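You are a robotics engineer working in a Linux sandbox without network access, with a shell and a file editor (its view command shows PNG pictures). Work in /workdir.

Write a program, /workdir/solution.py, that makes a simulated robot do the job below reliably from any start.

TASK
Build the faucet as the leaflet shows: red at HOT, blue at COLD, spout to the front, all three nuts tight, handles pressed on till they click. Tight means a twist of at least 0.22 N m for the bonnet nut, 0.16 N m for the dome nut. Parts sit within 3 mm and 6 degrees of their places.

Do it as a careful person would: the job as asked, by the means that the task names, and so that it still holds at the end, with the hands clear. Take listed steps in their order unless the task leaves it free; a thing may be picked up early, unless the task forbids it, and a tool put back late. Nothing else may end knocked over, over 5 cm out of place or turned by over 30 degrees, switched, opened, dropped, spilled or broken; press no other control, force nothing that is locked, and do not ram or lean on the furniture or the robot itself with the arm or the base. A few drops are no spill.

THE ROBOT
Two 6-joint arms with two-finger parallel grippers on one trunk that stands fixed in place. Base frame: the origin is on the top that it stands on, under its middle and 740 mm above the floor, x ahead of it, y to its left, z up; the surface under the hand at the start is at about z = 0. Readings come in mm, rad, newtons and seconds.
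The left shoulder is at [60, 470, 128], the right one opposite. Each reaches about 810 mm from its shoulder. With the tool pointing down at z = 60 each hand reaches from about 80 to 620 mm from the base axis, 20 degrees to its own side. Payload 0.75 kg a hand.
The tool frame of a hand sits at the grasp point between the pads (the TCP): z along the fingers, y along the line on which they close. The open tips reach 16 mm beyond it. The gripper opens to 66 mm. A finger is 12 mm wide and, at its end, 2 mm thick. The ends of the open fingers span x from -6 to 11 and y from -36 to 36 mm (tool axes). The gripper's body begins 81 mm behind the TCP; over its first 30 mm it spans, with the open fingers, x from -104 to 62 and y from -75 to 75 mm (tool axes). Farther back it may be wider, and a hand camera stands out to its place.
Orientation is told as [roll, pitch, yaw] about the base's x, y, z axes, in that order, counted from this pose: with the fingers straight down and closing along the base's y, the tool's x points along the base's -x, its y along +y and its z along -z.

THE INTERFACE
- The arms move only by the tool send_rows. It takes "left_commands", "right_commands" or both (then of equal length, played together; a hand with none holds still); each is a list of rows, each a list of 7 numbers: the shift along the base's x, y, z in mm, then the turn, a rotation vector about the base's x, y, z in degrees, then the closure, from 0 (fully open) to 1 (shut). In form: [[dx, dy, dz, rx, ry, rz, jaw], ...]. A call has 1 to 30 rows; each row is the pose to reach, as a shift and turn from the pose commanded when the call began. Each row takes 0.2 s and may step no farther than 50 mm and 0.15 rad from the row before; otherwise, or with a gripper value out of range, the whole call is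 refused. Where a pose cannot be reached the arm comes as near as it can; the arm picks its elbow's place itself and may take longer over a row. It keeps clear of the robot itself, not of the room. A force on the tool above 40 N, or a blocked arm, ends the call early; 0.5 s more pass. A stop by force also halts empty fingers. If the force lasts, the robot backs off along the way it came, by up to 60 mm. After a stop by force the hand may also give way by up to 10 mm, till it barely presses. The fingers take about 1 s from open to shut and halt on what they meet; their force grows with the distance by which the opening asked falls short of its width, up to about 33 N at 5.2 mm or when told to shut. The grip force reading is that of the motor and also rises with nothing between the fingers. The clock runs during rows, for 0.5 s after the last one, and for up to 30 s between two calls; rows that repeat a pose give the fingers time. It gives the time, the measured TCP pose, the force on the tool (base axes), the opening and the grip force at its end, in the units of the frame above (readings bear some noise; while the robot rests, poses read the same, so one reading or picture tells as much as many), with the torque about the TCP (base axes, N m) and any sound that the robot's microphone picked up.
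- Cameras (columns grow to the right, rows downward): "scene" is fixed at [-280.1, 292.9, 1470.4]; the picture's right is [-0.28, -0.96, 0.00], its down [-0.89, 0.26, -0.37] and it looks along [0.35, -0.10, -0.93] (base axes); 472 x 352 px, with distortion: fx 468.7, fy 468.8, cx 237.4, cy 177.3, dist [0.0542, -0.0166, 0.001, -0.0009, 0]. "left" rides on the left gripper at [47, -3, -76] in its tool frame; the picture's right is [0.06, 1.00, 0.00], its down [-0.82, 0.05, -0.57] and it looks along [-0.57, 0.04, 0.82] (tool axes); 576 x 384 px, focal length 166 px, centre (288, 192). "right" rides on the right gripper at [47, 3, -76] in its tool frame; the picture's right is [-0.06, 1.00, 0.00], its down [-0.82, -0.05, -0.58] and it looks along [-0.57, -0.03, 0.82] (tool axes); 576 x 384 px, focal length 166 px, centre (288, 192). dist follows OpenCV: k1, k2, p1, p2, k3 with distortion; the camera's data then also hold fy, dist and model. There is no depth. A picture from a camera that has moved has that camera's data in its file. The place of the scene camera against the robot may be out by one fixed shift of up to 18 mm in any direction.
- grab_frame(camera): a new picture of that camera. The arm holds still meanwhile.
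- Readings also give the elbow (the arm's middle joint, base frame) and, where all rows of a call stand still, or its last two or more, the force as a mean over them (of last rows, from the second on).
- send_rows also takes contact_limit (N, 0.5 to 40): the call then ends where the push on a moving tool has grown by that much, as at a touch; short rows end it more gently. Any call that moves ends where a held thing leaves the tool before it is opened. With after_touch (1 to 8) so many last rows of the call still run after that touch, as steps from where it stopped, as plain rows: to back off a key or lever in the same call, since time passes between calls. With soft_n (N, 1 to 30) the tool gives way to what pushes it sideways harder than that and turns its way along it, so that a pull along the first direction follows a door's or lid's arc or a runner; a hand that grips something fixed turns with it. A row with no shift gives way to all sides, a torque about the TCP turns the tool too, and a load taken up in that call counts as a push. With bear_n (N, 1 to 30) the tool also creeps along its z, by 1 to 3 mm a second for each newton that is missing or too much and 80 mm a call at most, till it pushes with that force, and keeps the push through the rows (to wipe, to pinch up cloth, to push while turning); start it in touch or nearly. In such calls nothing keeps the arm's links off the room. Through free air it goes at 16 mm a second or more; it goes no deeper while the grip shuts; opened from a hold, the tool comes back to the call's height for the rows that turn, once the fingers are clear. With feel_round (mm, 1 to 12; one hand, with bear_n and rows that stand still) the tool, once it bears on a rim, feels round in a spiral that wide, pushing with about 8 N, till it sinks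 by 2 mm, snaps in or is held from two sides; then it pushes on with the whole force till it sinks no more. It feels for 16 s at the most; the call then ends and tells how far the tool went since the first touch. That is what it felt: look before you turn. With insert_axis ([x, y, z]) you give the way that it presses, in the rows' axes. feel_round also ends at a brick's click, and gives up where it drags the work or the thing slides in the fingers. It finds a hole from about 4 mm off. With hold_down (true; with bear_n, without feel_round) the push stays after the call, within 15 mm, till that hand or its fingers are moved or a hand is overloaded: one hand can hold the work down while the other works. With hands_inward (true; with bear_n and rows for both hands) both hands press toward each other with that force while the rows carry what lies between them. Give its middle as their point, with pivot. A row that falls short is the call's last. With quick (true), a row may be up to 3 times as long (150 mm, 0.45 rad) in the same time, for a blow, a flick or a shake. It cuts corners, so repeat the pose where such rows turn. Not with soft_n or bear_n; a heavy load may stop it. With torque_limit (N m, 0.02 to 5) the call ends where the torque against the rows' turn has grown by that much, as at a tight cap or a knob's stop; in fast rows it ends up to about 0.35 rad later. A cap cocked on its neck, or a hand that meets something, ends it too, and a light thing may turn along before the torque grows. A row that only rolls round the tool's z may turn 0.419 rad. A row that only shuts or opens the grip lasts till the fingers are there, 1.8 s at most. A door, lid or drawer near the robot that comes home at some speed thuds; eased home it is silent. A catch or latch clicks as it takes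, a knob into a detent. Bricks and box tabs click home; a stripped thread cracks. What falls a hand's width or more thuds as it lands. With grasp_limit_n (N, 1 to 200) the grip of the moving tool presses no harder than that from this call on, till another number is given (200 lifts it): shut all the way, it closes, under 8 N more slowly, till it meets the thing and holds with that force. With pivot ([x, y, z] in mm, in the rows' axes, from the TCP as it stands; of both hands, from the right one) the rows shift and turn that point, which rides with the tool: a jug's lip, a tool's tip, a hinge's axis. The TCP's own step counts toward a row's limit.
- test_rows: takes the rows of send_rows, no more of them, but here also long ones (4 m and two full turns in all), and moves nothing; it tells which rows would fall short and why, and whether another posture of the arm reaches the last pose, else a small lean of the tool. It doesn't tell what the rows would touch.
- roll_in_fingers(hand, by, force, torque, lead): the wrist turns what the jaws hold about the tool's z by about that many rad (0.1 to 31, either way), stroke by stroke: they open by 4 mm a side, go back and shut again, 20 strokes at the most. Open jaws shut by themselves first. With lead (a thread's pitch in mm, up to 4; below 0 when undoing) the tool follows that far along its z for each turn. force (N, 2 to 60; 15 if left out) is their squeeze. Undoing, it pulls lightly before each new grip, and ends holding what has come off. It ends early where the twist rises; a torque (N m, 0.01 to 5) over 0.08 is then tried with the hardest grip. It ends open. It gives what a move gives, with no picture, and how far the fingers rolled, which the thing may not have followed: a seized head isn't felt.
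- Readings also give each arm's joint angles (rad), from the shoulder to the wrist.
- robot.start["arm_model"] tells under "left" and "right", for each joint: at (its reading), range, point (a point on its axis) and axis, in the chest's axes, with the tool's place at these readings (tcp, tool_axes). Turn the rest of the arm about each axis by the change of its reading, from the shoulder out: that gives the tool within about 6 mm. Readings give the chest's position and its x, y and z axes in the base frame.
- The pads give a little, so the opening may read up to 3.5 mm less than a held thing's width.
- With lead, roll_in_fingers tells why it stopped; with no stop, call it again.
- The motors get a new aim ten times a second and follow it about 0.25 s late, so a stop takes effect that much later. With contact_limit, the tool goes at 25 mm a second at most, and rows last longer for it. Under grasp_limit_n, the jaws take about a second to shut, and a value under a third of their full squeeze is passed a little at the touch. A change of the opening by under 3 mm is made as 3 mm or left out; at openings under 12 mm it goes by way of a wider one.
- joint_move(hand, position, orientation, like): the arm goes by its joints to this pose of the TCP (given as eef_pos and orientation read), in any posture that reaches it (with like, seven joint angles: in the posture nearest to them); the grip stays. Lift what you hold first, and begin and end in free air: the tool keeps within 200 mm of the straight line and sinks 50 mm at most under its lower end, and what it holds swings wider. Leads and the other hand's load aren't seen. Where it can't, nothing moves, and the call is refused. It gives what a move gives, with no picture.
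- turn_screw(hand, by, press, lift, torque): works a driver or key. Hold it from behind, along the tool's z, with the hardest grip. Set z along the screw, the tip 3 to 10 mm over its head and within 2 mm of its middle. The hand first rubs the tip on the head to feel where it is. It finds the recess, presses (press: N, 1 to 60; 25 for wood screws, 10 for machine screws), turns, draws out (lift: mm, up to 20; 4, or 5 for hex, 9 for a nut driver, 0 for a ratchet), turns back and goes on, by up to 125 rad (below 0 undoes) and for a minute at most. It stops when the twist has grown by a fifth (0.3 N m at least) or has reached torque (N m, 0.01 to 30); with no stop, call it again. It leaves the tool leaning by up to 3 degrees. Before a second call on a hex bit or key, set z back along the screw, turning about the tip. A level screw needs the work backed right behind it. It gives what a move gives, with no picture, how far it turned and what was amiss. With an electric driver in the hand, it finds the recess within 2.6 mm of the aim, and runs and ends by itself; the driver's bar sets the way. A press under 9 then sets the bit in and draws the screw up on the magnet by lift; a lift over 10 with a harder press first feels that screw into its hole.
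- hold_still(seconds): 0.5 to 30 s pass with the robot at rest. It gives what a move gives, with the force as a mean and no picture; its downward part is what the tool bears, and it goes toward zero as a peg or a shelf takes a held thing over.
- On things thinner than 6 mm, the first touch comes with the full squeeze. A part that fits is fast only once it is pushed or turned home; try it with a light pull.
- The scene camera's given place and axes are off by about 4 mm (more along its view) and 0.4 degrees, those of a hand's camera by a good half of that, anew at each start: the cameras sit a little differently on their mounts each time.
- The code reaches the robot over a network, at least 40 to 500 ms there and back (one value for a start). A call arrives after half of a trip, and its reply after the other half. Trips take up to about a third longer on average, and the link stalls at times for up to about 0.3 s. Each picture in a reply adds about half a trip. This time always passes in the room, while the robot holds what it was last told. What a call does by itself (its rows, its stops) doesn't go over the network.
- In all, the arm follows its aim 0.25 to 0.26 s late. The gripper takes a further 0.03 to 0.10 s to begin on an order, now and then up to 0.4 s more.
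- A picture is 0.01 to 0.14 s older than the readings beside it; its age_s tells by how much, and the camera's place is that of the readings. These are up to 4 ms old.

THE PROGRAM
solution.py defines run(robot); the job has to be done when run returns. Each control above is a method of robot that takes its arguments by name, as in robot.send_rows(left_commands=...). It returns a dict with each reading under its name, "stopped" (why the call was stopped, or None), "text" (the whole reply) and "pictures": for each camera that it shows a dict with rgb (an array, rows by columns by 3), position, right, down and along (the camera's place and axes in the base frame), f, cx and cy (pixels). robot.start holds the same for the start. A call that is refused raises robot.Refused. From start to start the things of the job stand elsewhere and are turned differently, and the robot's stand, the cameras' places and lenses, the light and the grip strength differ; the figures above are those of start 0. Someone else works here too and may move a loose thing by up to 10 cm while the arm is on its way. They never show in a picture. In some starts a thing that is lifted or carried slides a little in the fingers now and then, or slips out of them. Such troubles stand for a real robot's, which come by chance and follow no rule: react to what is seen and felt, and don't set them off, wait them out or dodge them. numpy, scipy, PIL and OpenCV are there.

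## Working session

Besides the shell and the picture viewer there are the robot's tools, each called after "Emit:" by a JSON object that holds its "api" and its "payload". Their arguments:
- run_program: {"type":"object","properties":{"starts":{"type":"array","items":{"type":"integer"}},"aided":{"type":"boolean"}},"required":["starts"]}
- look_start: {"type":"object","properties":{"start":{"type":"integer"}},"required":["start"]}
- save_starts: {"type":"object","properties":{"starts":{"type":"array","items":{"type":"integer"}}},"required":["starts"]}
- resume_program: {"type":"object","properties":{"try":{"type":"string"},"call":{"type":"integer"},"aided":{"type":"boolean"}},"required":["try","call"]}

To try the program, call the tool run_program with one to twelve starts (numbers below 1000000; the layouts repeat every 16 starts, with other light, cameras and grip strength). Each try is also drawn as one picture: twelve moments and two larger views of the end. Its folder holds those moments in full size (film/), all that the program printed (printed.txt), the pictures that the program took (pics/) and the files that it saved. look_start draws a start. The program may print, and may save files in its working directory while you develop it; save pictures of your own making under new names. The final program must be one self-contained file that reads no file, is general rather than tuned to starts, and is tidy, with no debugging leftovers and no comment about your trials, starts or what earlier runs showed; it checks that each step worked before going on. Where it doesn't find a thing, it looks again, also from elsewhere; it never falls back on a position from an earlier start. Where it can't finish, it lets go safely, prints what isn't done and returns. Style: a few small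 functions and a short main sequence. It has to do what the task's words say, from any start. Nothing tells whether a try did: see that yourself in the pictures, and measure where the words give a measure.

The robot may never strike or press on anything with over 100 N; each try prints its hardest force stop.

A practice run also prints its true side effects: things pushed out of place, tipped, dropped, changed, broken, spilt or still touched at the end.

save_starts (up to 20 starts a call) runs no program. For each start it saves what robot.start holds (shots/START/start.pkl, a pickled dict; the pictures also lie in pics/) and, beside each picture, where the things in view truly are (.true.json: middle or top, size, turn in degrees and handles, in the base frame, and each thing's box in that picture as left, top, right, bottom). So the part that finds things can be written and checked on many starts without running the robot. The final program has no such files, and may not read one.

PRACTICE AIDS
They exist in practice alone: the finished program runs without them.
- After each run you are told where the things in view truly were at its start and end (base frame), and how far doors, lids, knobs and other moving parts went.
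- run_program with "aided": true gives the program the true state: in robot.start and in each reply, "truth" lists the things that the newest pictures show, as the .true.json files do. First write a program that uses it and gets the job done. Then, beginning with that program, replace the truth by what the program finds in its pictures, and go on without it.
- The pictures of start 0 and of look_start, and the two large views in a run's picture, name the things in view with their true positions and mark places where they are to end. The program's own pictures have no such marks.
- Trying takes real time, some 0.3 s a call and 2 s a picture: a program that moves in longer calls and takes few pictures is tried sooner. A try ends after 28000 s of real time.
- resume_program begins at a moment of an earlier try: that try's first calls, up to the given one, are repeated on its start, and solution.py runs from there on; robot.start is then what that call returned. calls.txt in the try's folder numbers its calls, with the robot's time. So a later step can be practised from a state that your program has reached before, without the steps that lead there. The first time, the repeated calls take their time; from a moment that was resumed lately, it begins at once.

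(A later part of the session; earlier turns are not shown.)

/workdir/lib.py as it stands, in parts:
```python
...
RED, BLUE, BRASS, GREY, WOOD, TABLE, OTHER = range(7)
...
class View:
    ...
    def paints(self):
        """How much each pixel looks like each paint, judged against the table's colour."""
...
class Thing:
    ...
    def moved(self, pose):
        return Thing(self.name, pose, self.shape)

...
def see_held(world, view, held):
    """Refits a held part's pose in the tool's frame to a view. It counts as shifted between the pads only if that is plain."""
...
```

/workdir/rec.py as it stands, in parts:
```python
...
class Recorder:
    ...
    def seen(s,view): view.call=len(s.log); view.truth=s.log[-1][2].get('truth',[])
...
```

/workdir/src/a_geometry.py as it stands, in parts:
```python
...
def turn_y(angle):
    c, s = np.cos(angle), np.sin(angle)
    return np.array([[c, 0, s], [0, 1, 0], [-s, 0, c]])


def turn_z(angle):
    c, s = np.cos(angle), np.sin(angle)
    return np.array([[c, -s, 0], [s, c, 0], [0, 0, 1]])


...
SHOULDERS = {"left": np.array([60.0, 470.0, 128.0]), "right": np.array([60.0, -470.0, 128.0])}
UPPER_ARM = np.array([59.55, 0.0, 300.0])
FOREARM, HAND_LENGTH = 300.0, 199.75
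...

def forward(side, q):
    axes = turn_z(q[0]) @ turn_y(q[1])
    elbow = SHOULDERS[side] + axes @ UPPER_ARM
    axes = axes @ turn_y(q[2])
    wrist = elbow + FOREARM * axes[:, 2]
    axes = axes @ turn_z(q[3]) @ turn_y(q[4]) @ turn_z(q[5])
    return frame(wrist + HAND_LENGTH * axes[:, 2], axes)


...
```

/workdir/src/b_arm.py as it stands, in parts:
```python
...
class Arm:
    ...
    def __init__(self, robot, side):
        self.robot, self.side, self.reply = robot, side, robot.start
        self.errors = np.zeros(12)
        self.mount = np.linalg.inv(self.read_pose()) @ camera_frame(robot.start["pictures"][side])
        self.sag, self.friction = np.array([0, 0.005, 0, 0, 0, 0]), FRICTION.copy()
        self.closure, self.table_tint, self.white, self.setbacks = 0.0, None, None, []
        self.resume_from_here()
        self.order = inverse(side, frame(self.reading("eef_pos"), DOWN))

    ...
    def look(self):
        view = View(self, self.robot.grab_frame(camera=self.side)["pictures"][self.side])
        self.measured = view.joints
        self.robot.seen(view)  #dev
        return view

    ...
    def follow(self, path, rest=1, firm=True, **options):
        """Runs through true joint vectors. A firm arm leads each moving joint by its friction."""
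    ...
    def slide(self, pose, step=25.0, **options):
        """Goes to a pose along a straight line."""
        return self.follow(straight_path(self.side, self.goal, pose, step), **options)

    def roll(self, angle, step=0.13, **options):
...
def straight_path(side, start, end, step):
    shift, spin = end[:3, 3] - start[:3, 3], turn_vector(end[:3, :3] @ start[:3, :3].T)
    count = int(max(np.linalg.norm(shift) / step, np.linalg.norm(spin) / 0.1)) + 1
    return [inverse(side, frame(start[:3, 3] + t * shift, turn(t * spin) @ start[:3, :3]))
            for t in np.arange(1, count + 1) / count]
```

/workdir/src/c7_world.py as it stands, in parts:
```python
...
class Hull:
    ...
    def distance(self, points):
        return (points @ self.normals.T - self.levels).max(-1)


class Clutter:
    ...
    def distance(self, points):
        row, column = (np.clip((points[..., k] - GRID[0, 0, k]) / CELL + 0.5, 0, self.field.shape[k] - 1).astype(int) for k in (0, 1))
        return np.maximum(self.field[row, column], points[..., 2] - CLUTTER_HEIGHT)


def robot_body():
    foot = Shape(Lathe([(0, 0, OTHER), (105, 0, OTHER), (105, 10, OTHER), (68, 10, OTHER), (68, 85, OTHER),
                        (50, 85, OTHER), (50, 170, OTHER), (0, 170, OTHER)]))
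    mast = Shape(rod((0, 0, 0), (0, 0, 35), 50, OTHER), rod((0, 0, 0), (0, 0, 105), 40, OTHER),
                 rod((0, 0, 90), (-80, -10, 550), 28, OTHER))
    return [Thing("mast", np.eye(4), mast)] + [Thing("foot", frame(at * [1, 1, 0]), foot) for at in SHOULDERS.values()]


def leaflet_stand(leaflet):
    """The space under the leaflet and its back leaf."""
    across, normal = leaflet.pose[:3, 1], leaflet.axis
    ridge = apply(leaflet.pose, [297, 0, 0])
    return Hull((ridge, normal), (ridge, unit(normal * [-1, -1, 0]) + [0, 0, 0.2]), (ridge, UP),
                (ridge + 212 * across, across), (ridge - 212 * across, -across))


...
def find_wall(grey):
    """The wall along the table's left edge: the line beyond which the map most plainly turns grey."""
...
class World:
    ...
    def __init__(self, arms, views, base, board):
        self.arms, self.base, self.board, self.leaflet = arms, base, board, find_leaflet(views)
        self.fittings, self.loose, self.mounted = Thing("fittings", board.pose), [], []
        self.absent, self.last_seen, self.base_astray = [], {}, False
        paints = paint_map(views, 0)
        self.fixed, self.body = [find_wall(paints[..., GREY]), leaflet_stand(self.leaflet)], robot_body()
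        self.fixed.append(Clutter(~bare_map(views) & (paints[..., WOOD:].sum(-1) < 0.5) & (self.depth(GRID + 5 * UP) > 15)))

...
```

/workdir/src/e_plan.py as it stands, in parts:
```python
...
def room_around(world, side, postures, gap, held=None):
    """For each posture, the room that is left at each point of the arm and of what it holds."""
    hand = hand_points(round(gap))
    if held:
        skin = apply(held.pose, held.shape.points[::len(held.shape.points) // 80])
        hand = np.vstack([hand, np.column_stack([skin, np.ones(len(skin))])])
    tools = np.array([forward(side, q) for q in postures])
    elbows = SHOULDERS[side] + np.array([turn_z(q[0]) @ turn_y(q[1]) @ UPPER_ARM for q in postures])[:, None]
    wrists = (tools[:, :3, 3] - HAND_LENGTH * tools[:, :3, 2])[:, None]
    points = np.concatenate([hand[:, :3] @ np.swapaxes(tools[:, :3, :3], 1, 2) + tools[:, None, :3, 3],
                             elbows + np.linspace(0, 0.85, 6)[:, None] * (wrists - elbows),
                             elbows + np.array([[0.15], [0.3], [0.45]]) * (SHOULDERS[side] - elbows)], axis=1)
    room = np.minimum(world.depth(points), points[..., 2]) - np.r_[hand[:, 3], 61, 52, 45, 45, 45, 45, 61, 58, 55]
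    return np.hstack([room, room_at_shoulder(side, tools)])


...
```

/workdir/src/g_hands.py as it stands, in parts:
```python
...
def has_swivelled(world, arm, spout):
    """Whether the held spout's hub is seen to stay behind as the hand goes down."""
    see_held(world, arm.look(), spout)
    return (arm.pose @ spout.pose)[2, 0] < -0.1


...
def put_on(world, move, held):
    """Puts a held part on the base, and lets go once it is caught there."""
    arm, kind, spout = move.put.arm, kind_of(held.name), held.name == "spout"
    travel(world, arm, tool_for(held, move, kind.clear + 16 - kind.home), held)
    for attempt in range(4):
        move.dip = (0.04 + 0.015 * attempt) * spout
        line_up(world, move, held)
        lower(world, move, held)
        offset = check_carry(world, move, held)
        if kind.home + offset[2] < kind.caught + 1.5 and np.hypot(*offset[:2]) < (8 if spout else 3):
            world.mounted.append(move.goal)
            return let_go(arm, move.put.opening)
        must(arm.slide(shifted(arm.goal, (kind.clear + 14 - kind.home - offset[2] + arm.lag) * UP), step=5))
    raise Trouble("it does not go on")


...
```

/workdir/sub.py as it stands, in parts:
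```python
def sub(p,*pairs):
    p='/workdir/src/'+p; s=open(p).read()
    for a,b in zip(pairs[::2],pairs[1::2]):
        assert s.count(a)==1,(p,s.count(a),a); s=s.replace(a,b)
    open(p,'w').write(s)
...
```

```bash
cd /workdir && cat src/c4_fit.py src/c6_calib.py; cat rec.py; cat f.sh; cat dbg.py
```

```text
# ----------------------------------------------------------- model fitting

SIGHT_STEPS = np.geomspace(1.2, 130, 24)


@dataclass(eq=False)
class Thing:
    name: str
    pose: np.ndarray
    shape: Shape = None
    score: tuple = (0.0, 0.0)

    def __post_init__(self):
        self.shape = self.shape or SHAPES[self.name]

    @property
    def at(self):
        return self.pose[:3, 3]

    @property
    def axis(self):
        return self.pose[:3, 2]

    @property
    def middle(self):
        return apply(self.pose, self.shape.middle)

    @property
    def merit(self):
        return self.score[0] ** 2 * self.score[1]

    def moved(self, pose):
        return Thing(self.name, pose, self.shape)

    def distance(self, points):
        return self.shape.distance((points - self.at) @ self.pose[:3, :3])


def in_sight(view, points, things):
    """Which points the view shows, unhidden by the fingers or the things."""
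    seen = view.sample(view.free, points) > 0
    for thing in things:
        rays = unit(view.eye - points)
        along = np.maximum(((thing.middle - points) * rays).sum(1), 0)
        near = seen & (np.linalg.norm(points + along[:, None] * rays - thing.middle, axis=1) < thing.shape.size)
        if near.any():
            depth = thing.distance(points[near, None] + rays[near, None] * SIGHT_STEPS[:, None])
            seen[near] = (depth.min(1) > -0.25) & (thing.distance(points[near]) > -0.4)
    return seen


def visible_edges(thing, view, others):
    step = np.clip(np.linalg.norm(thing.middle - view.eye) / 70, 1.2, 4)
    points, directions = thing.shape.edges(apply(np.linalg.inv(thing.pose), view.eye), step)
    seen = in_sight(view, apply(thing.pose, points), [thing, *others])
    return points[seen], directions[seen]


def edge_pixels(view, pose, points, directions):
    """Where edges lie in the picture, and their normals there."""
    pixels = view.project(apply(pose, points))
    return pixels, unit(view.project(apply(pose, points + 0.1 * directions)) - pixels)[:, ::-1] * [1, -1]


def edge_strength(view, pixels, normals, offsets):
    """How clearly the picture has an edge with these normals, 0 to 1, at offsets along them."""
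    slopes = read_pixels(view.slopes, pixels[:, None] + offsets[:, None] * normals[:, None])
    n = normals[:, None, None].astype(np.float32)
    across = ((slopes[..., :3] * n[..., 0] + slopes[..., 3:] * n[..., 1]) ** 2).sum(-1)
    strength = np.sqrt(np.maximum(across - 2 * ((slopes ** 2).sum(-1) - across), 0))
    return strength / (strength + 0.04)


def edge_clearness(view, pose, points, directions):
    """For each point of a model's edges, how clearly the picture has that edge."""
    return edge_strength(view, *edge_pixels(view, pose, points, directions), np.array([-0.7, 0, 0.7])).max(1)


def nearest_edges(view, pixels, normals, reach):
    """For each model point, the offset to the picture's best edge nearby, and that edge's strength."""
    offsets = np.arange(-2 * reach - 1, 2 * reach + 1.01, 0.5)
    strength = edge_strength(view, pixels, normals, offsets)
    before, here, after = strength[:, :-2], strength[:, 1:-1], strength[:, 2:]
    merit = here * ((here > before) & (here >= after)) * np.exp(-0.25 * (offsets[1:-1] / reach) ** 2)
    best = np.arange(len(pixels)), merit.argmax(1)
    refine = 0.25 * (after - before)[best] / np.maximum((2 * here - before - after)[best], 1e-4)
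    return offsets[1:-1][best[1]] + np.clip(refine, -0.3, 0.3), merit[best]


def fit(thing, views, spread, others=(), pivot=None, reaches=(3, 2, 1.2, 0.8)):
    """Moves a thing until its edges lie on those of the pictures.

    The spread tells how far it may shift along, and turn about, each axis of the pivot frame."""
    pivot = frame(thing.middle) if pivot is None else pivot
    basis = np.kron(np.eye(2), pivot[:3, :3]) * spread
    start, centre, x = thing, pivot[:3, 3], np.zeros(6)
    for reach in reaches:
        edges = [visible_edges(thing, view, others) for view in views]
        for _ in range(2):
            rows, misses, weights = [np.zeros((0, 6))], [[]], [[]]
            for view, (points, directions) in zip(views, edges):
                if len(points) > 5:
                    pixels, normals = edge_pixels(view, thing.pose, points, directions)
                    miss, weight = nearest_edges(view, pixels, normals, reach)
                    world = apply(thing.pose, points)
                    pull = np.column_stack([((view.project(world + 0.1 * e) - pixels) * normals).sum(1) * 10 for e in np.eye(3)])
                    rows.append(np.hstack([pull, np.cross(world - centre, pull)]) @ basis)
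                    misses.append(miss)
                    weights.append(weight ** 2)
            rows, misses, weights = map(np.concatenate, (rows, misses, weights))
            step = np.zeros(6)
            for _ in range(5):
                weighted = rows.T * weights / (1 + ((misses - rows @ step) / (0.5 * reach)) ** 2)
                step = np.linalg.solve(weighted @ rows + np.eye(6), weighted @ misses - x)
            x += step
            twist = basis @ x
            thing = start.moved(frame(centre + twist[:3], turn(twist[3:])) @ frame(-centre) @ start.pose)
    return thing


# ------------------------------------------------------------- calibration

def plane_features(view, grid):
    """Features of the picture as laid flat on a plane: their cells, turns, descriptors and rays."""
    grey = cv2.cvtColor(view.rgb, cv2.COLOR_RGB2GRAY)
    grey = cv2.convertScaleAbs(grey, alpha=230 / np.percentile(grey, 99))
    mask = cv2.erode(view.sample(view.clear_of_fingers(10), grid), np.ones((9, 9)))
    keys, descriptors = cv2.SIFT_create(900, contrastThreshold=0.02).detectAndCompute(view.sample(grey, grid), mask)
    if len(keys) < 10:
        return None
    cells = np.array([key.pt for key in keys]) - 0.25
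    points = grid[0, 0] + cells @ [grid[0, 1] - grid[0, 0], grid[1, 0] - grid[0, 0]]
    return cells, np.radians([key.angle for key in keys]), descriptors, view.local_rays(view.project(points))


def match_features(a, b):
    """Pairs of rays to the same spots of a plane, from two pictures."""
    near = (np.linalg.norm(a[0][:, None] - b[0], axis=2) < 90) & (np.abs(wrap(a[1][:, None] - b[1])) < 0.5)
    best = cv2.BFMatcher().knnMatch(a[2], b[2], 2, mask=near.astype(np.uint8))
    pairs = np.array([(m[0].queryIdx, m[0].trainIdx) for m in best if len(m) == 2 and m[0].distance < 0.72 * m[1].distance])
    if len(pairs) < 12:
        return None
    inliers = cv2.findHomography(a[0][pairs[:, 0]], b[0][pairs[:, 1]], cv2.RANSAC, 2.5)[1]
    if inliers is None or inliers.sum() < 12:
        return None
    pairs = pairs[inliers.ravel() > 0]
    return a[3][pairs[:, 0]], b[3][pairs[:, 1]]


def shared_rays(views):
    """All matches among the views: the two views' numbers and the two rays of each."""
    leaflet = plane_grid([500, 480, -30], [0, -1.2, 0], [0.41, 0, 1.13], 500, 280)
    table = plane_grid([0, 680, 15], [0, -1.5, 0], [1.5, 0, 0], 800, 420)
    found = []
    for grid in (leaflet, table):
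        features = [plane_features(view, grid) for view in views]
        for i, j in itertools.combinations(range(len(views)), 2):
            rays = features[i] and features[j] and match_features(features[i], features[j])
            if rays:
                found.append((np.tile([i, j], (len(rays[0]), 1)), *rays))
    if not found:
        raise Trouble("the pictures have nothing in common")
    return [np.concatenate(column) for column in zip(*found)]


def edge_marks(view, pose, points, directions, reach):
    """Model points, where the picture has them, and the edges' normals scaled by their clearness."""
    pixels, normals = edge_pixels(view, pose, points, directions)
    miss, weight = nearest_edges(view, pixels, normals, reach)
    return points, pixels + miss[:, None] * normals, normals * weight[:, None]


def model_marks(views, things, reach):
    """Edge marks of the things and of the fingers, with the numbers of their views and bodies."""
    sides = [(a * [1, s, 1], (b - a) * [1, s, 1]) for a, b in zip(FINGER_OUTLINE, FINGER_OUTLINE[1:]) for s in (-1, 1)]
    fingers = np.array([(start + t * side, unit(side)) for start, side in sides for t in (0.2, 0.4, 0.6, 0.8)])
    marks = []
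    for i, view in enumerate(views):
        marks.append((np.tile([i, len(things) + i], (len(fingers), 1)), *edge_marks(view, view.tool, *fingers.swapaxes(0, 1), reach)))
        for k, thing in enumerate(things):
            points, directions = visible_edges(thing, view, [other for other in things if other is not thing])
            if len(points) > 20 and np.linalg.norm(thing.middle - view.eye) < 500:
                chosen = slice(None, None, len(points) // int(thing.shape.size / 2 + 10) + 1)
                marks.append((np.tile([i, k], (len(points[chosen]), 1)),
                              *edge_marks(view, thing.pose, points[chosen], directions[chosen], reach)))
    return [np.concatenate(column) for column in zip(*marks)]


def calibrate(arms, views, matches, things=(), stages=((0.05, 4), (0.015, 3), (0.005, 2), (0.002, 1))):
    """Finds the joints' zero errors and the cameras' mounts that make matched rays meet and models fit.

    The things stay at their heights; they are returned as shifted and turned."""
    pairs, first, second = matches
    spread = np.r_[np.tile([0.04] * 6 + [2.5] * 3 + [0.003] * 3, 2), np.tile([20, 20, 0.1], len(things))]
    focals, centres = np.array([[view.focal] for view in views]), np.array([view.centre for view in views])

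    def apply_guess(x):
        values = x * spread
        for arm, errors in zip(arms, values[:24].reshape(2, -1)):
            arm.errors = errors
        for view in views:
            view.locate()
        return [thing.moved(frame(thing.at + [dx, dy, 0], turn_z(yaw) @ thing.pose[:3, :3]))
                for thing, (dx, dy, yaw) in zip(things, values[24:].reshape(-1, 3))]

    def misses(x, noise, reach, numbers, points, pixels, normals):
        bodies = np.array([thing.pose for thing in apply_guess(x)] + [view.tool for view in views])
        cameras = np.array([view.camera for view in views])
        a, b = (np.einsum("nij,nj->ni", cameras[k, :3, :3], rays) for k, rays in zip(pairs.T, (first, second)))
        base = unit(cameras[pairs[:, 1], :3, 3] - cameras[pairs[:, 0], :3, 3])
        normal = np.cross(base, a)
        apart = (normal * b).sum(1) / np.sqrt((normal ** 2).sum(1) + (np.cross(base, b) ** 2).sum(1))
        local = (np.linalg.inv(cameras)[:, None] @ bodies)[numbers[:, 0], numbers[:, 1]]
        local = np.einsum("nij,nj->ni", local[:, :3, :3], points) + local[:, :3, 3]
        seen = centres[numbers[:, 0]] + focals[numbers[:, 0]] * local[:, :2] / local[:, 2:]
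        return np.r_[apart / noise, ((seen - pixels) * normals).sum(1) / (0.5 * reach), 0.5 * x]

    x = np.r_[arms[0].errors, arms[1].errors, np.zeros(3 * len(things))] / spread
    for noise, reach in stages:
        marks = model_marks(views, apply_guess(x), reach)
        x = least_squares(misses, x, loss="cauchy", max_nfev=8, args=(noise, reach, *marks)).x
    return apply_guess(x)




import pickle as _pk, time as _time, traceback as _tb
np.set_printoptions(precision=1,suppress=True,linewidth=200)
_REC=None; _OUT=[]
def _say(*a): _OUT.append(' '.join(map(str,a)))
class Recorder:
    def __init__(s, robot):
        s.robot=robot; s.start=robot.start; s.Refused=robot.Refused; s.log=[]; s.notes=[]
    def __getattr__(s, name):
        def call(**kw):
            r=getattr(s.robot,name)(**kw); s.log.append((name,kw,{**r,'text':'','pictures':{k:{**p,'rgb':None} for k,p in r.get('pictures',{}).items()}}))
            if name=='send_rows':
                x=[l for l in r['text'].split('\n') if 'out of reach' in l or not l.startswith(('left','right','chest','t:','stops so far','hardest press'))]
                if x: _say(f'#{len(s.log)}  !!',*x)
            return r
        return call
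    def seen(s,view): view.call=len(s.log); view.truth=s.log[-1][2].get('truth',[])
    def note(s,*a): s.notes.append((len(s.log),)+a)
    def dump(s):
        _pk.dump(dict(start=s.start,log=s.log,notes=s.notes),open('log.pkl','wb')); open('trace.txt','w').write('\n'.join(_OUT)+'\n')
def _true(view,th):
    n={'base':'faucet base','spout':'swivel spout'}.get(th.name,th.name)
    T=[t for t in view.truth if t['name']==n]
    if not T: return ''
    t=min(T,key=lambda t:np.linalg.norm(t['centre']-th.middle))
    return f" true-seen {t['centre']-th.middle} foot {t['foot_top_z'][0]:.0f} tilt {t['tilt']:.0f} yaw {t['yaw']:.0f}"
def trace(tag,*a):
    r=_REC; h=f'#{len(r.log)} {tag}:'
    if isinstance(a[0],View):
        v,th=a; r.note('fit',tag,v.call,th.name,th.pose.copy(),th.score)
        x=f" hand {apply(np.linalg.inv(v.tool),th.at)}" if tag=='held' else ''
        _say(h,th.name,th.at,f'tilt {np.degrees(tilt(th.axis)):.0f} yaw {np.degrees(heading(th.pose[:3,0])):.1f} score %.2f/%.2f'%tuple(th.score)+x+_true(v,th))
    elif isinstance(a[0],Arm):
        m=a[0]; p,c=m.pose,m.goal
        _say(h,p[:3,3],'miss',p[:3,3]-c[:3,3],'F',np.array(m.reading('contact_force')),'Tz %.2f q6 %.2f gap'%(m.reading('ft_torque')[2],m.joints[5]),m.gap,*(np.round(x,2) for x in a[1:]))
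    elif tag=='move':
        m=a[1]; _say('\n'+h,a[0],m.take.arm.side,'cost %.1f'%m.cost,'at',m.take.tool[:3,3],'to',m.goal.at,'tilts %.0f %.0f'%tuple(np.degrees(tilt(-g.tool[:3,2])) for g in (m.take,m.put)),'cpu %.0f'%_time.process_time())
    elif tag=='found':
        if len(r.log)>42:
            _say(h,a[0],*[f'{t.at} tilt {np.degrees(tilt(t.axis)):.0f} %.2f/%.2f'%tuple(t.score)+_true(a[2],t) for t in a[1]] or ['none',[(t['centre'],t['tilt']) for t in a[2].truth if t['name'].endswith(a[0])]])
            for t in a[1]: r.note('fit',tag,a[2].call,t.name,t.pose.copy(),t.score)
    elif tag=='survey':
        w=a[0]
        for m in w.arms: r.note('errors',m.side,m.errors.copy(),m.mount.copy())
        r.note('things',[(t.name,t.pose.copy()) for t in w.things])
        _say(h,'base',w.base.at,[(t.name,round(float(np.prod(t.score)),2)) for t in w.loose])
    else: _say(h,*a)
_run=run
def run(robot):
    global _REC
    _REC=Recorder(robot)
    try: _run(_REC)
    except Exception: print(_tb.format_exc()[-1500:]); _say(_tb.format_exc())
    finally:
        import resource; _say('peak MB',resource.getrusage(0).ru_maxrss//1024,'cpu %.0f'%_time.process_time()); _REC.dump()
# f <run> <fromcall> <tocall> [width]
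f () { awk -v a=$2 -v b=$3 '{n=substr($1,2)+0; if(substr($1,1,1)=="#") c=n; if(c>=a&&c<=b) print}' runs/${1/_/_start}/trace.txt | grep -v '!! hardest press' | sed 's/score //; s/true-seen/ts/' | cut -c1-${4:-170}; }
"""world of a run at some call, from truth + survey notes"""
from off import *
import lib
lib.trace=lambda *a:None
def world_of(run):
    D,arms,views=replay(run.replace('_','_start'))
    th=[n for n in D['notes'] if n[1]=='things'][0][2]
    T=[Thing(n,p.copy()) for n,p in th]
    w=World([arms['left'],arms['right']],views[:18],T[0],T[1]); w.loose=T[4:]
    return w,views,D
def drop(w,name,near=None):
    ps=[p for p in w.loose if p.name==name]
    w.loose.remove(max(ps,key=lambda p:p.at[1]))
```

```bash
cd /workdir && cat /tmp/sp2.py; cat off.py; cat sub.py; ./py /tmp/sp2.py 024 2>&1 | cut -c1-220 | head -60
```

```text
import re,glob,sys
for f in sorted(sum((glob.glob(f'runs/{p}*/trace.txt') for p in sys.argv[1:]),[])):
    L=open(f).read().split('\n'); out=[]; on=False
    for i,l in enumerate(L):
        if 'lower' in l and 'held: spout' in L[i+1]:
            m=re.search(r'\[(.*?)\] tilt (\S+) .*foot \S+ tilt (\S+)',L[i+1]) or re.search(r'\[(.*?)\] tilt (\S+)()',L[i+1]); out.append('%.0f/%s(%s)'%(float(m[1].split()[2]),m[2],m[3]))
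        if 'offset' in l and out and out[-1]!='|' and 'held: spout' in L[i-1]: out.append('|')
        if 'inspect: spout' in l: out.append('I%.0f'%float(re.search(r'\[(.*?)\]',l)[1].split()[2]))
    print(f.split('/')[1],*out)
"""offline helpers: rebuild Views from a run's log"""
from lib import *
from tools import *
np.set_printoptions(precision=1,suppress=True,linewidth=200)
class FakeRobot:
    def __init__(s,start): s.start=start
def replay(run):
    D=pickle.load(open(f'/workdir/runs/{run}/log.pkl','rb'))
    rb=FakeRobot(D['start']); arms={s:Arm(rb,s) for s in('left','right')}
    for n in D['notes']:
        if n[1]=='errors':
            arms[n[2]].errors=n[3]
            if len(n)>4: arms[n[2]].mount=n[4]
    tags={n[0]-1:n[3] for n in D['notes'] if n[1]=='view'}
    views=[]; files=iter(sorted((p for p in glob.glob(f'/workdir/runs/{run}/pics/*.png') if int(p.split('/')[-1].split('_')[0])>0),key=lambda p:int(p.split('/')[-1].split('_')[0])))
    for i,(name,kw,r) in enumerate(D['log']):
        if name=='grab_frame':
            p=r['pictures'][kw['camera']]
            if p['rgb'] is None: p['rgb']=np.ascontiguousarray(cv2.imread(next(files))[...,::-1])
            if kw['camera']=='scene': continue
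            a=arms[kw['camera']]; v=View(a,r['pictures'][a.side]); v.tag=tags.get(i,''); v.call=i+1; v.truth=r.get('truth'); views.append(v)
        elif name!='test_rows':
            for a in arms.values(): a.reply=r
    for a in arms.values():
        vs=[v for v in views if v.arm is a][:len(TOURS[a.side])]
        if vs: a.table_tint=table_tint(vs); a.white=white_level(vs)
    return D,arms,views
def crop(v,P,half,size=400,img=None):
    """undistorted virtual-camera crop centred on point P, upright; half = half width in mm"""
    P=np.array(P,float); z=unit(P-v.eye); x=unit(np.cross(z,UP)) if abs(z[2])<0.97 else unit(np.cross(z,-v.camera[:3,1])); y=np.cross(z,x)
    g=np.linspace(-half,half,size); G=P+g[None,:,None]*x+g[:,None,None]*y
    px=v.project(G).astype(np.float32)
    im=cv2.remap(v.rgb if img is None else img,px[...,0],px[...,1],cv2.INTER_CUBIC)
    def to(Q):
        d=np.asarray(Q,float)-v.eye; d=d*((P-v.eye)@z/(d@z))[...,None]+v.eye-P
        return (np.stack([d@x,d@y],-1)+half)/(2*half)*(size-1)
    return im,to
def overlay(v,shape,pose,P,half,size=450,col=(0,255,0)):
    im,to=crop(v,P,half,size); im=im.copy()
    eye=apply(np.linalg.inv(pose),v.eye); p,d=shape.edges(eye,1.5)
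    st=np.geomspace(1.2,120,22); vis=(shape.distance(p[:,None]+unit(eye-p)[:,None]*st[:,None]).min(1)>-0.25)&(shape.distance(p)>-.4)
    for x,y in to(apply(pose,p[vis])): cv2.circle(im,(int(round(x)),int(round(y))),0,col,-1); cv2.circle(im,(int(round(x))+1,int(round(y))),0,col,-1)
    return im
TOURLOG={int(p.split('start')[1])%16:p.split('/')[-1] for p in glob.glob('/workdir/runs/00[89]_start*')}
def true_pose(t):
    n={'faucet base':'base','swivel spout':'spout'}.get(t['name'],t['name'])
    if n not in SHAPES: return None
    c=t['centre']; z=t['foot_top_z'][0]; a=turn_z(np.radians(t['yaw']))
    if n=='spout':
        a=turn_z(np.radians(t['yaw']-90)); return Thing(n,frame(np.array([c[0],c[1],z])-a@[91,0,0],a))
    return Thing(n,frame([c[0],c[1],z],a))
COLS=np.array([(255,0,0),(0,0,255),(255,210,0),(170,170,170),(0,170,0),(70,30,0)],np.float32)
def paintim(p): return np.clip(p@COLS,0,255).astype(np.uint8)
def tourviews(s):
    D,arms,views=replay(TOURLOG[s])
    for a,(e,m) in zip((arms['left'],arms['right']),pickle.load(open(f'/workdir/cal/cal{s}.pkl','rb'))): a.errors=e; a.mount=m
    for v in views: v.locate()
    return arms,views
def sub(p,*pairs):
    p='/workdir/src/'+p; s=open(p).read()
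    for a,b in zip(pairs[::2],pairs[1::2]):
        assert s.count(a)==1,(p,s.count(a),a); s=s.replace(a,b)
    open(p,'w').write(s)
def cut(p,start,end,new):
    p='/workdir/src/'+p; s=open(p).read(); a=s.index(start); b=s.index(end,a+1) if end else len(s)
    open(p,'w').write(s[:a]+new+s[b:])
024_start80 116/3(10) 115/3(10) 116/3(13) 116/3(13) 126/21(40) | 116/2(2) 114/1(1) 110/2(2) 107/2(2) 102/2(2) 97/1(1) 92/2(2) | I88 I71 I72
024_start81 122/2(3) 121/2(3) 118/3(4) 116/3(4) 112/3(5) 112/5(6) 112/8(9) | 117/3(3) 114/3(2) 112/2(2) 109/2(1) 104/2(1) 98/2(1) 92/2(1) | I74 I70 I70
024_start82 114/2(1) 112/2(1) 112/1(1) 108/0(1) 102/1(1) 97/1(1) 92/1(1) | I69 I69 I72
024_start83 114/3(1) 112/2(1) 111/1(0) 109/1(0) 104/1(1) 99/0(1) 94/0(1) | I71 I70 I70
024_start84 114/2(2) 111/2(1) 111/1(1) 108/0(1) 102/1(1) 99/1(2) 95/1(2) | I73 I70 I69
024_start86 117/2(2) 116/2(2) 112/2(2) 108/2(2) 102/2(2) 97/1(2) 92/1(1) | I70 I70 I72
024_start89 116/2(2) 114/2(2) 112/1(2) 110/0(2) 108/3(3) 104/4(4) 100/4(4) | I90 I70 I70
024_start90 116/3(3) 114/2(3) 112/2(2) 110/1(1) 106/0(1) 102/0(1) 95/1(1) | I69 I69 I72
024_start92 116/2(1) 114/2(1) 111/2(1) 110/1(1) 104/1(1) 99/1(1) 95/1(2) | I70 I70 I71
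024_start93 115/2(2) 112/2(2) 112/0(0) 111/1(1) 109/2(3) 106/4(5) 101/4(5) | I92 I70 I70
024_start94 116/2(1) 114/2(1) 110/2(1) 109/1(0) 103/0(1) 100/1(1) 94/0(1) | I69 I70 I70
024_start95 114/2(2) 110/3(1) 109/3(0) 108/4(1) 103/3(2) 99/2(2) 92/1(2) | 118/2(2) 115/3(2) 114/3(2) 113/2(2) 108/0(4) 105/2(1) 101/2(3) | I96 I69 I71
```

```bash
cd /workdir && cp -r src bak/src9 && cat > /tmp/e1.py <<'EOF'
import sys; sys.path.insert(0,'/workdir')
from sub import *
sub('a_geometry.py','''def forward(side, q):
    axes = turn_z(q[0]) @ turn_y(q[1])
    elbow = SHOULDERS[side] + axes @ UPPER_ARM
    axes = axes @ turn_y(q[2])
    wrist = elbow + FOREARM * axes[:, 2]
''','''def elbow_at(side, q):
    return SHOULDERS[side] + turn_z(q[0]) @ turn_y(q[1]) @ UPPER_ARM


def forward(side, q):
    axes = turn_z(q[0]) @ turn_y(q[1] + q[2])
    wrist = elbow_at(side, q) + FOREARM * axes[:, 2]
''')
sub('e_plan.py','''SHOULDERS[side] + np.array([turn_z(q[0]) @ turn_y(q[1]) @ UPPER_ARM for q in postures])[:, None]''',
'''np.array([elbow_at(side, q) for q in postures])[:, None]''')
sub('b_arm.py','''        self.closure, self.table_tint, self.white, self.setbacks = 0.0, None, None, []
''','''        self.closure, self.table_tint, self.white, self.wall, self.setbacks = 0.0, None, None, None, []
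''','''        """Goes to a pose along a straight line."""
        return self.follow(straight_path(self.side, self.goal, pose, step), **options)
''','''        """Goes to a pose along a straight line, unless that swings the elbow against the wall."""
        path = straight_path(self.side, self.goal, pose, step)
        room = self.wall.distance(np.array([elbow_at(self.side, q) for q in (self.planned, *path)]))
        if room.min() < min(room[0] - 2, 55):
            return "the elbow would touch the wall"
        return self.follow(path, **options)
''')
sub('c7_world.py','''        self.fixed, self.body = [find_wall(paints[..., GREY]), leaflet_stand(self.leaflet)], robot_body()
''','''        arms[0].wall = arms[1].wall = find_wall(paints[..., GREY])
        self.fixed, self.body = [arms[0].wall, leaflet_stand(self.leaflet)], robot_body()
''')
sub('g_hands.py','''    see_held(world, arm.look(), spout)
    return (arm.pose @ spout.pose)[2, 0] < -0.1
''','''    seen = spout.moved(spout.pose)
    see_held(world, arm.look(), seen)
    return (arm.pose @ seen.pose)[2, 0] < -0.1
''','(8 if spout else 3)','(14 if spout else 3)')
EOF
python3 /tmp/e1.py && ./build.sh rec.py && cat mock.py | head -80 && (time ./py mock.py 5 0 2>&1 | tail -20)
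```

```text
"""ideal robot without vision: smoke test of the motion code"""
import sys,pickle,numpy as np,time,solution as S
from solution import *
from tools import load
class Mock:
    class Refused(Exception): pass
    def __init__(s,n):
        s.start=load(n); s.r={k:v for k,v in s.start.items() if k!='pictures'}; s.t=0; s.calls=0; s.pics=0; s.name=None; s.turn=0
        s.cmd={a:hand_pose(s.r[a+'_eef_pos'],0,0,0) for a in('left','right')}; s.minroom=(99,)
    def send_rows(s,left_commands=None,right_commands=None,torque_limit=None):
        a='left' if left_commands else 'right'; rows=left_commands or right_commands; assert 1<=len(rows)<=30
        p0=prev=s.cmd[a]; stop=None
        for r in rows:
            p=frame(p0[:3,3]+r[:3],turn(np.radians(r[3:6]))@p0[:3,:3])
            assert np.linalg.norm((p-prev)[:3,3])<=50 and angle_between(p,prev)<=.15 and 0<=r[6]<=1
            q=inverse(a,p); assert np.all(q>JOINT_LOW-.11) and np.all(q<JOINT_HIGH+.11),q
            if torque_limit: s.turn+=angle_between(p,prev)
            prev=p
            if torque_limit and s.turn>19: stop='torque'; break
        s.cmd[a]=p; m=forward(a,inverse(a,p)+droop(inverse(a,p)))
        s.r[a+'_eef_pos']=m[:3,3]; s.r[a+'_orientation']=Rotation.from_matrix(m[:3,:3]@DOWN).as_euler('xyz')
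        s.r[a+'_finger_gap']=66*(1-r[6]) if r[6]<1 or not s.name else kind_of(s.name).width-2
        if r[6]<1 and s.turn>19: s.turn=0
        s.r[a+'_ft_torque']=[0,0,.4*(s.turn>19)]
        s.t+=len(rows)*.2+.7; s.calls+=1
        return dict(s.r,stopped=stop,text="",heard="snap")
    def grab_frame(s,camera):
        m=hand_pose(s.r[camera+'_eef_pos'],*np.degrees(s.r[camera+'_orientation']))@s.mount[camera]; s.pics+=1
        return dict(pictures={camera:dict(s.start['pictures'][camera],position=m[:3,3],right=m[:3,0],down=m[:3,1],along=m[:3,2])})
def good(t): t=t.moved(t.pose.copy()); t.score=(1,1); return t
def survey_(arms,rise):
    W=pickle.load(open(f'/workdir/cal/world{n}.pkl','rb')); W.arms=arms; W.base_astray=False; M.mount={a.side:a.mount for a in arms}
    for a in arms: a.swing(inverse(a.side,PARKED[a.side]))
    return W
def inspect_(w,p):
    look_from(w,p.at+15*UP,50,75); t=good(p); c=seen[id(p)]=seen.get(id(p),0)+1
    if c==1: t.pose[2,3]+=5*(kind_of(p.name).torque>0 or p.name=='spout')
    if c==3 and p.name=='spout': t.pose=t.pose@frame(axes=turn_z(.2))
    return t
def sl(w,p,v): M.name=p.name; return good(p)
S.survey=survey_; S.see_loose=sl; S.see_held=lambda w,v,h:None; S.watch_base=lambda *a:0; S.inspect=inspect_
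S.trace=lambda tag,*a:print(tag,end=' ') if tag=='drag' else None
for n in map(int,sys.argv[1:]):
    M=Mock(n); seen={}; t0=time.time(); S.run(M); print(n,'sim %.0f calls %d pics %d cpu %.0f'%(M.t,M.calls,M.pics,time.time()-t0),flush=True)
  File "/workdir/solution.py", line 2194, in run
    install(world, name, x)
    ~~~~~~~^^^^^^^^^^^^^^^^
  File "/workdir/solution.py", line 2161, in install
    bring(world, part)
    ~~~~~^^^^^^^^^^^^^
  File "/workdir/solution.py", line 1967, in bring
    carry(world, part, move, deliver)
    ~~~~~^^^^^^^^^^^^^^^^^^^^^^^^^^^^
  File "/workdir/solution.py", line 1923, in carry
    part = reach_for(world, part, move.take)
  File "/workdir/solution.py", line 1732, in reach_for
    must(arm.slide(backed(part.pose @ grasp, back), step=10))
         ~~~~~~~~~^^^^^^^^^^^^^^^^^^^^^^^^^^^^^^^^^^^^^^^^^^
  File "/workdir/solution.py", line 268, in slide
    room = self.wall.distance(np.array([elbow_at(self.side, q) for q in (self.planned, *path)]))
           ^^^^^^^^^^^^^^^^^^
AttributeError: 'NoneType' object has no attribute 'distance'

0 sim 6 calls 3 pics 1 cpu 3
real	0m5.562s
user	0m5.201s
sys	0m0.268s
```

```bash
cd /workdir && sed -i 's/    for a in arms: a.swing(inverse(a.side,PARKED\[a.side\]))/    for a in arms: a.swing(inverse(a.side,PARKED[a.side])); a.wall=W.fixed[0]/' mock.py && (time ./py mock.py 0 15 7 11 5 6 2>&1 | tail -20)
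```

```text
                    ~~~~~~~~~^^^^^^^^^^^^^^^^^^^^^^^^^^^^^^^^^^^^^^^^^^^^^
  File "/workdir/lib.py", line 749, in paint_map
    total, weights = total + read_pixels(view.paints, pixels) * weight[..., None], weights + weight
                                         ^^^^^^^^^^^
    val = self.func(instance)
  File "/workdir/solution.py", line 361, in paints
    a, b = np.moveaxis(cv2.GaussianBlur(self.tints(), (0, 0), 0.5) - self.arm.table_tint, 2, 0)
                       ~~~~~~~~~~~~~~~~~~~~~~~~~~~~~~~~~~~~~~~~~~~~^~~~~~~~~~~~~~~~~~~~~
TypeError: unsupported operand type(s) for -: 'float' and 'NoneType'

15 sim 571 calls 260 pics 66 cpu 27
drag The faucet is built.
7 sim 956 calls 446 pics 118 cpu 31
drag The faucet is built.
11 sim 874 calls 410 pics 111 cpu 28
drag The faucet is built.
5 sim 885 calls 402 pics 110 cpu 32
drag drag The faucet is built.
6 sim 989 calls 460 pics 122 cpu 35
real	3m13.626s
user	3m11.677s
sys	0m0.997s
```

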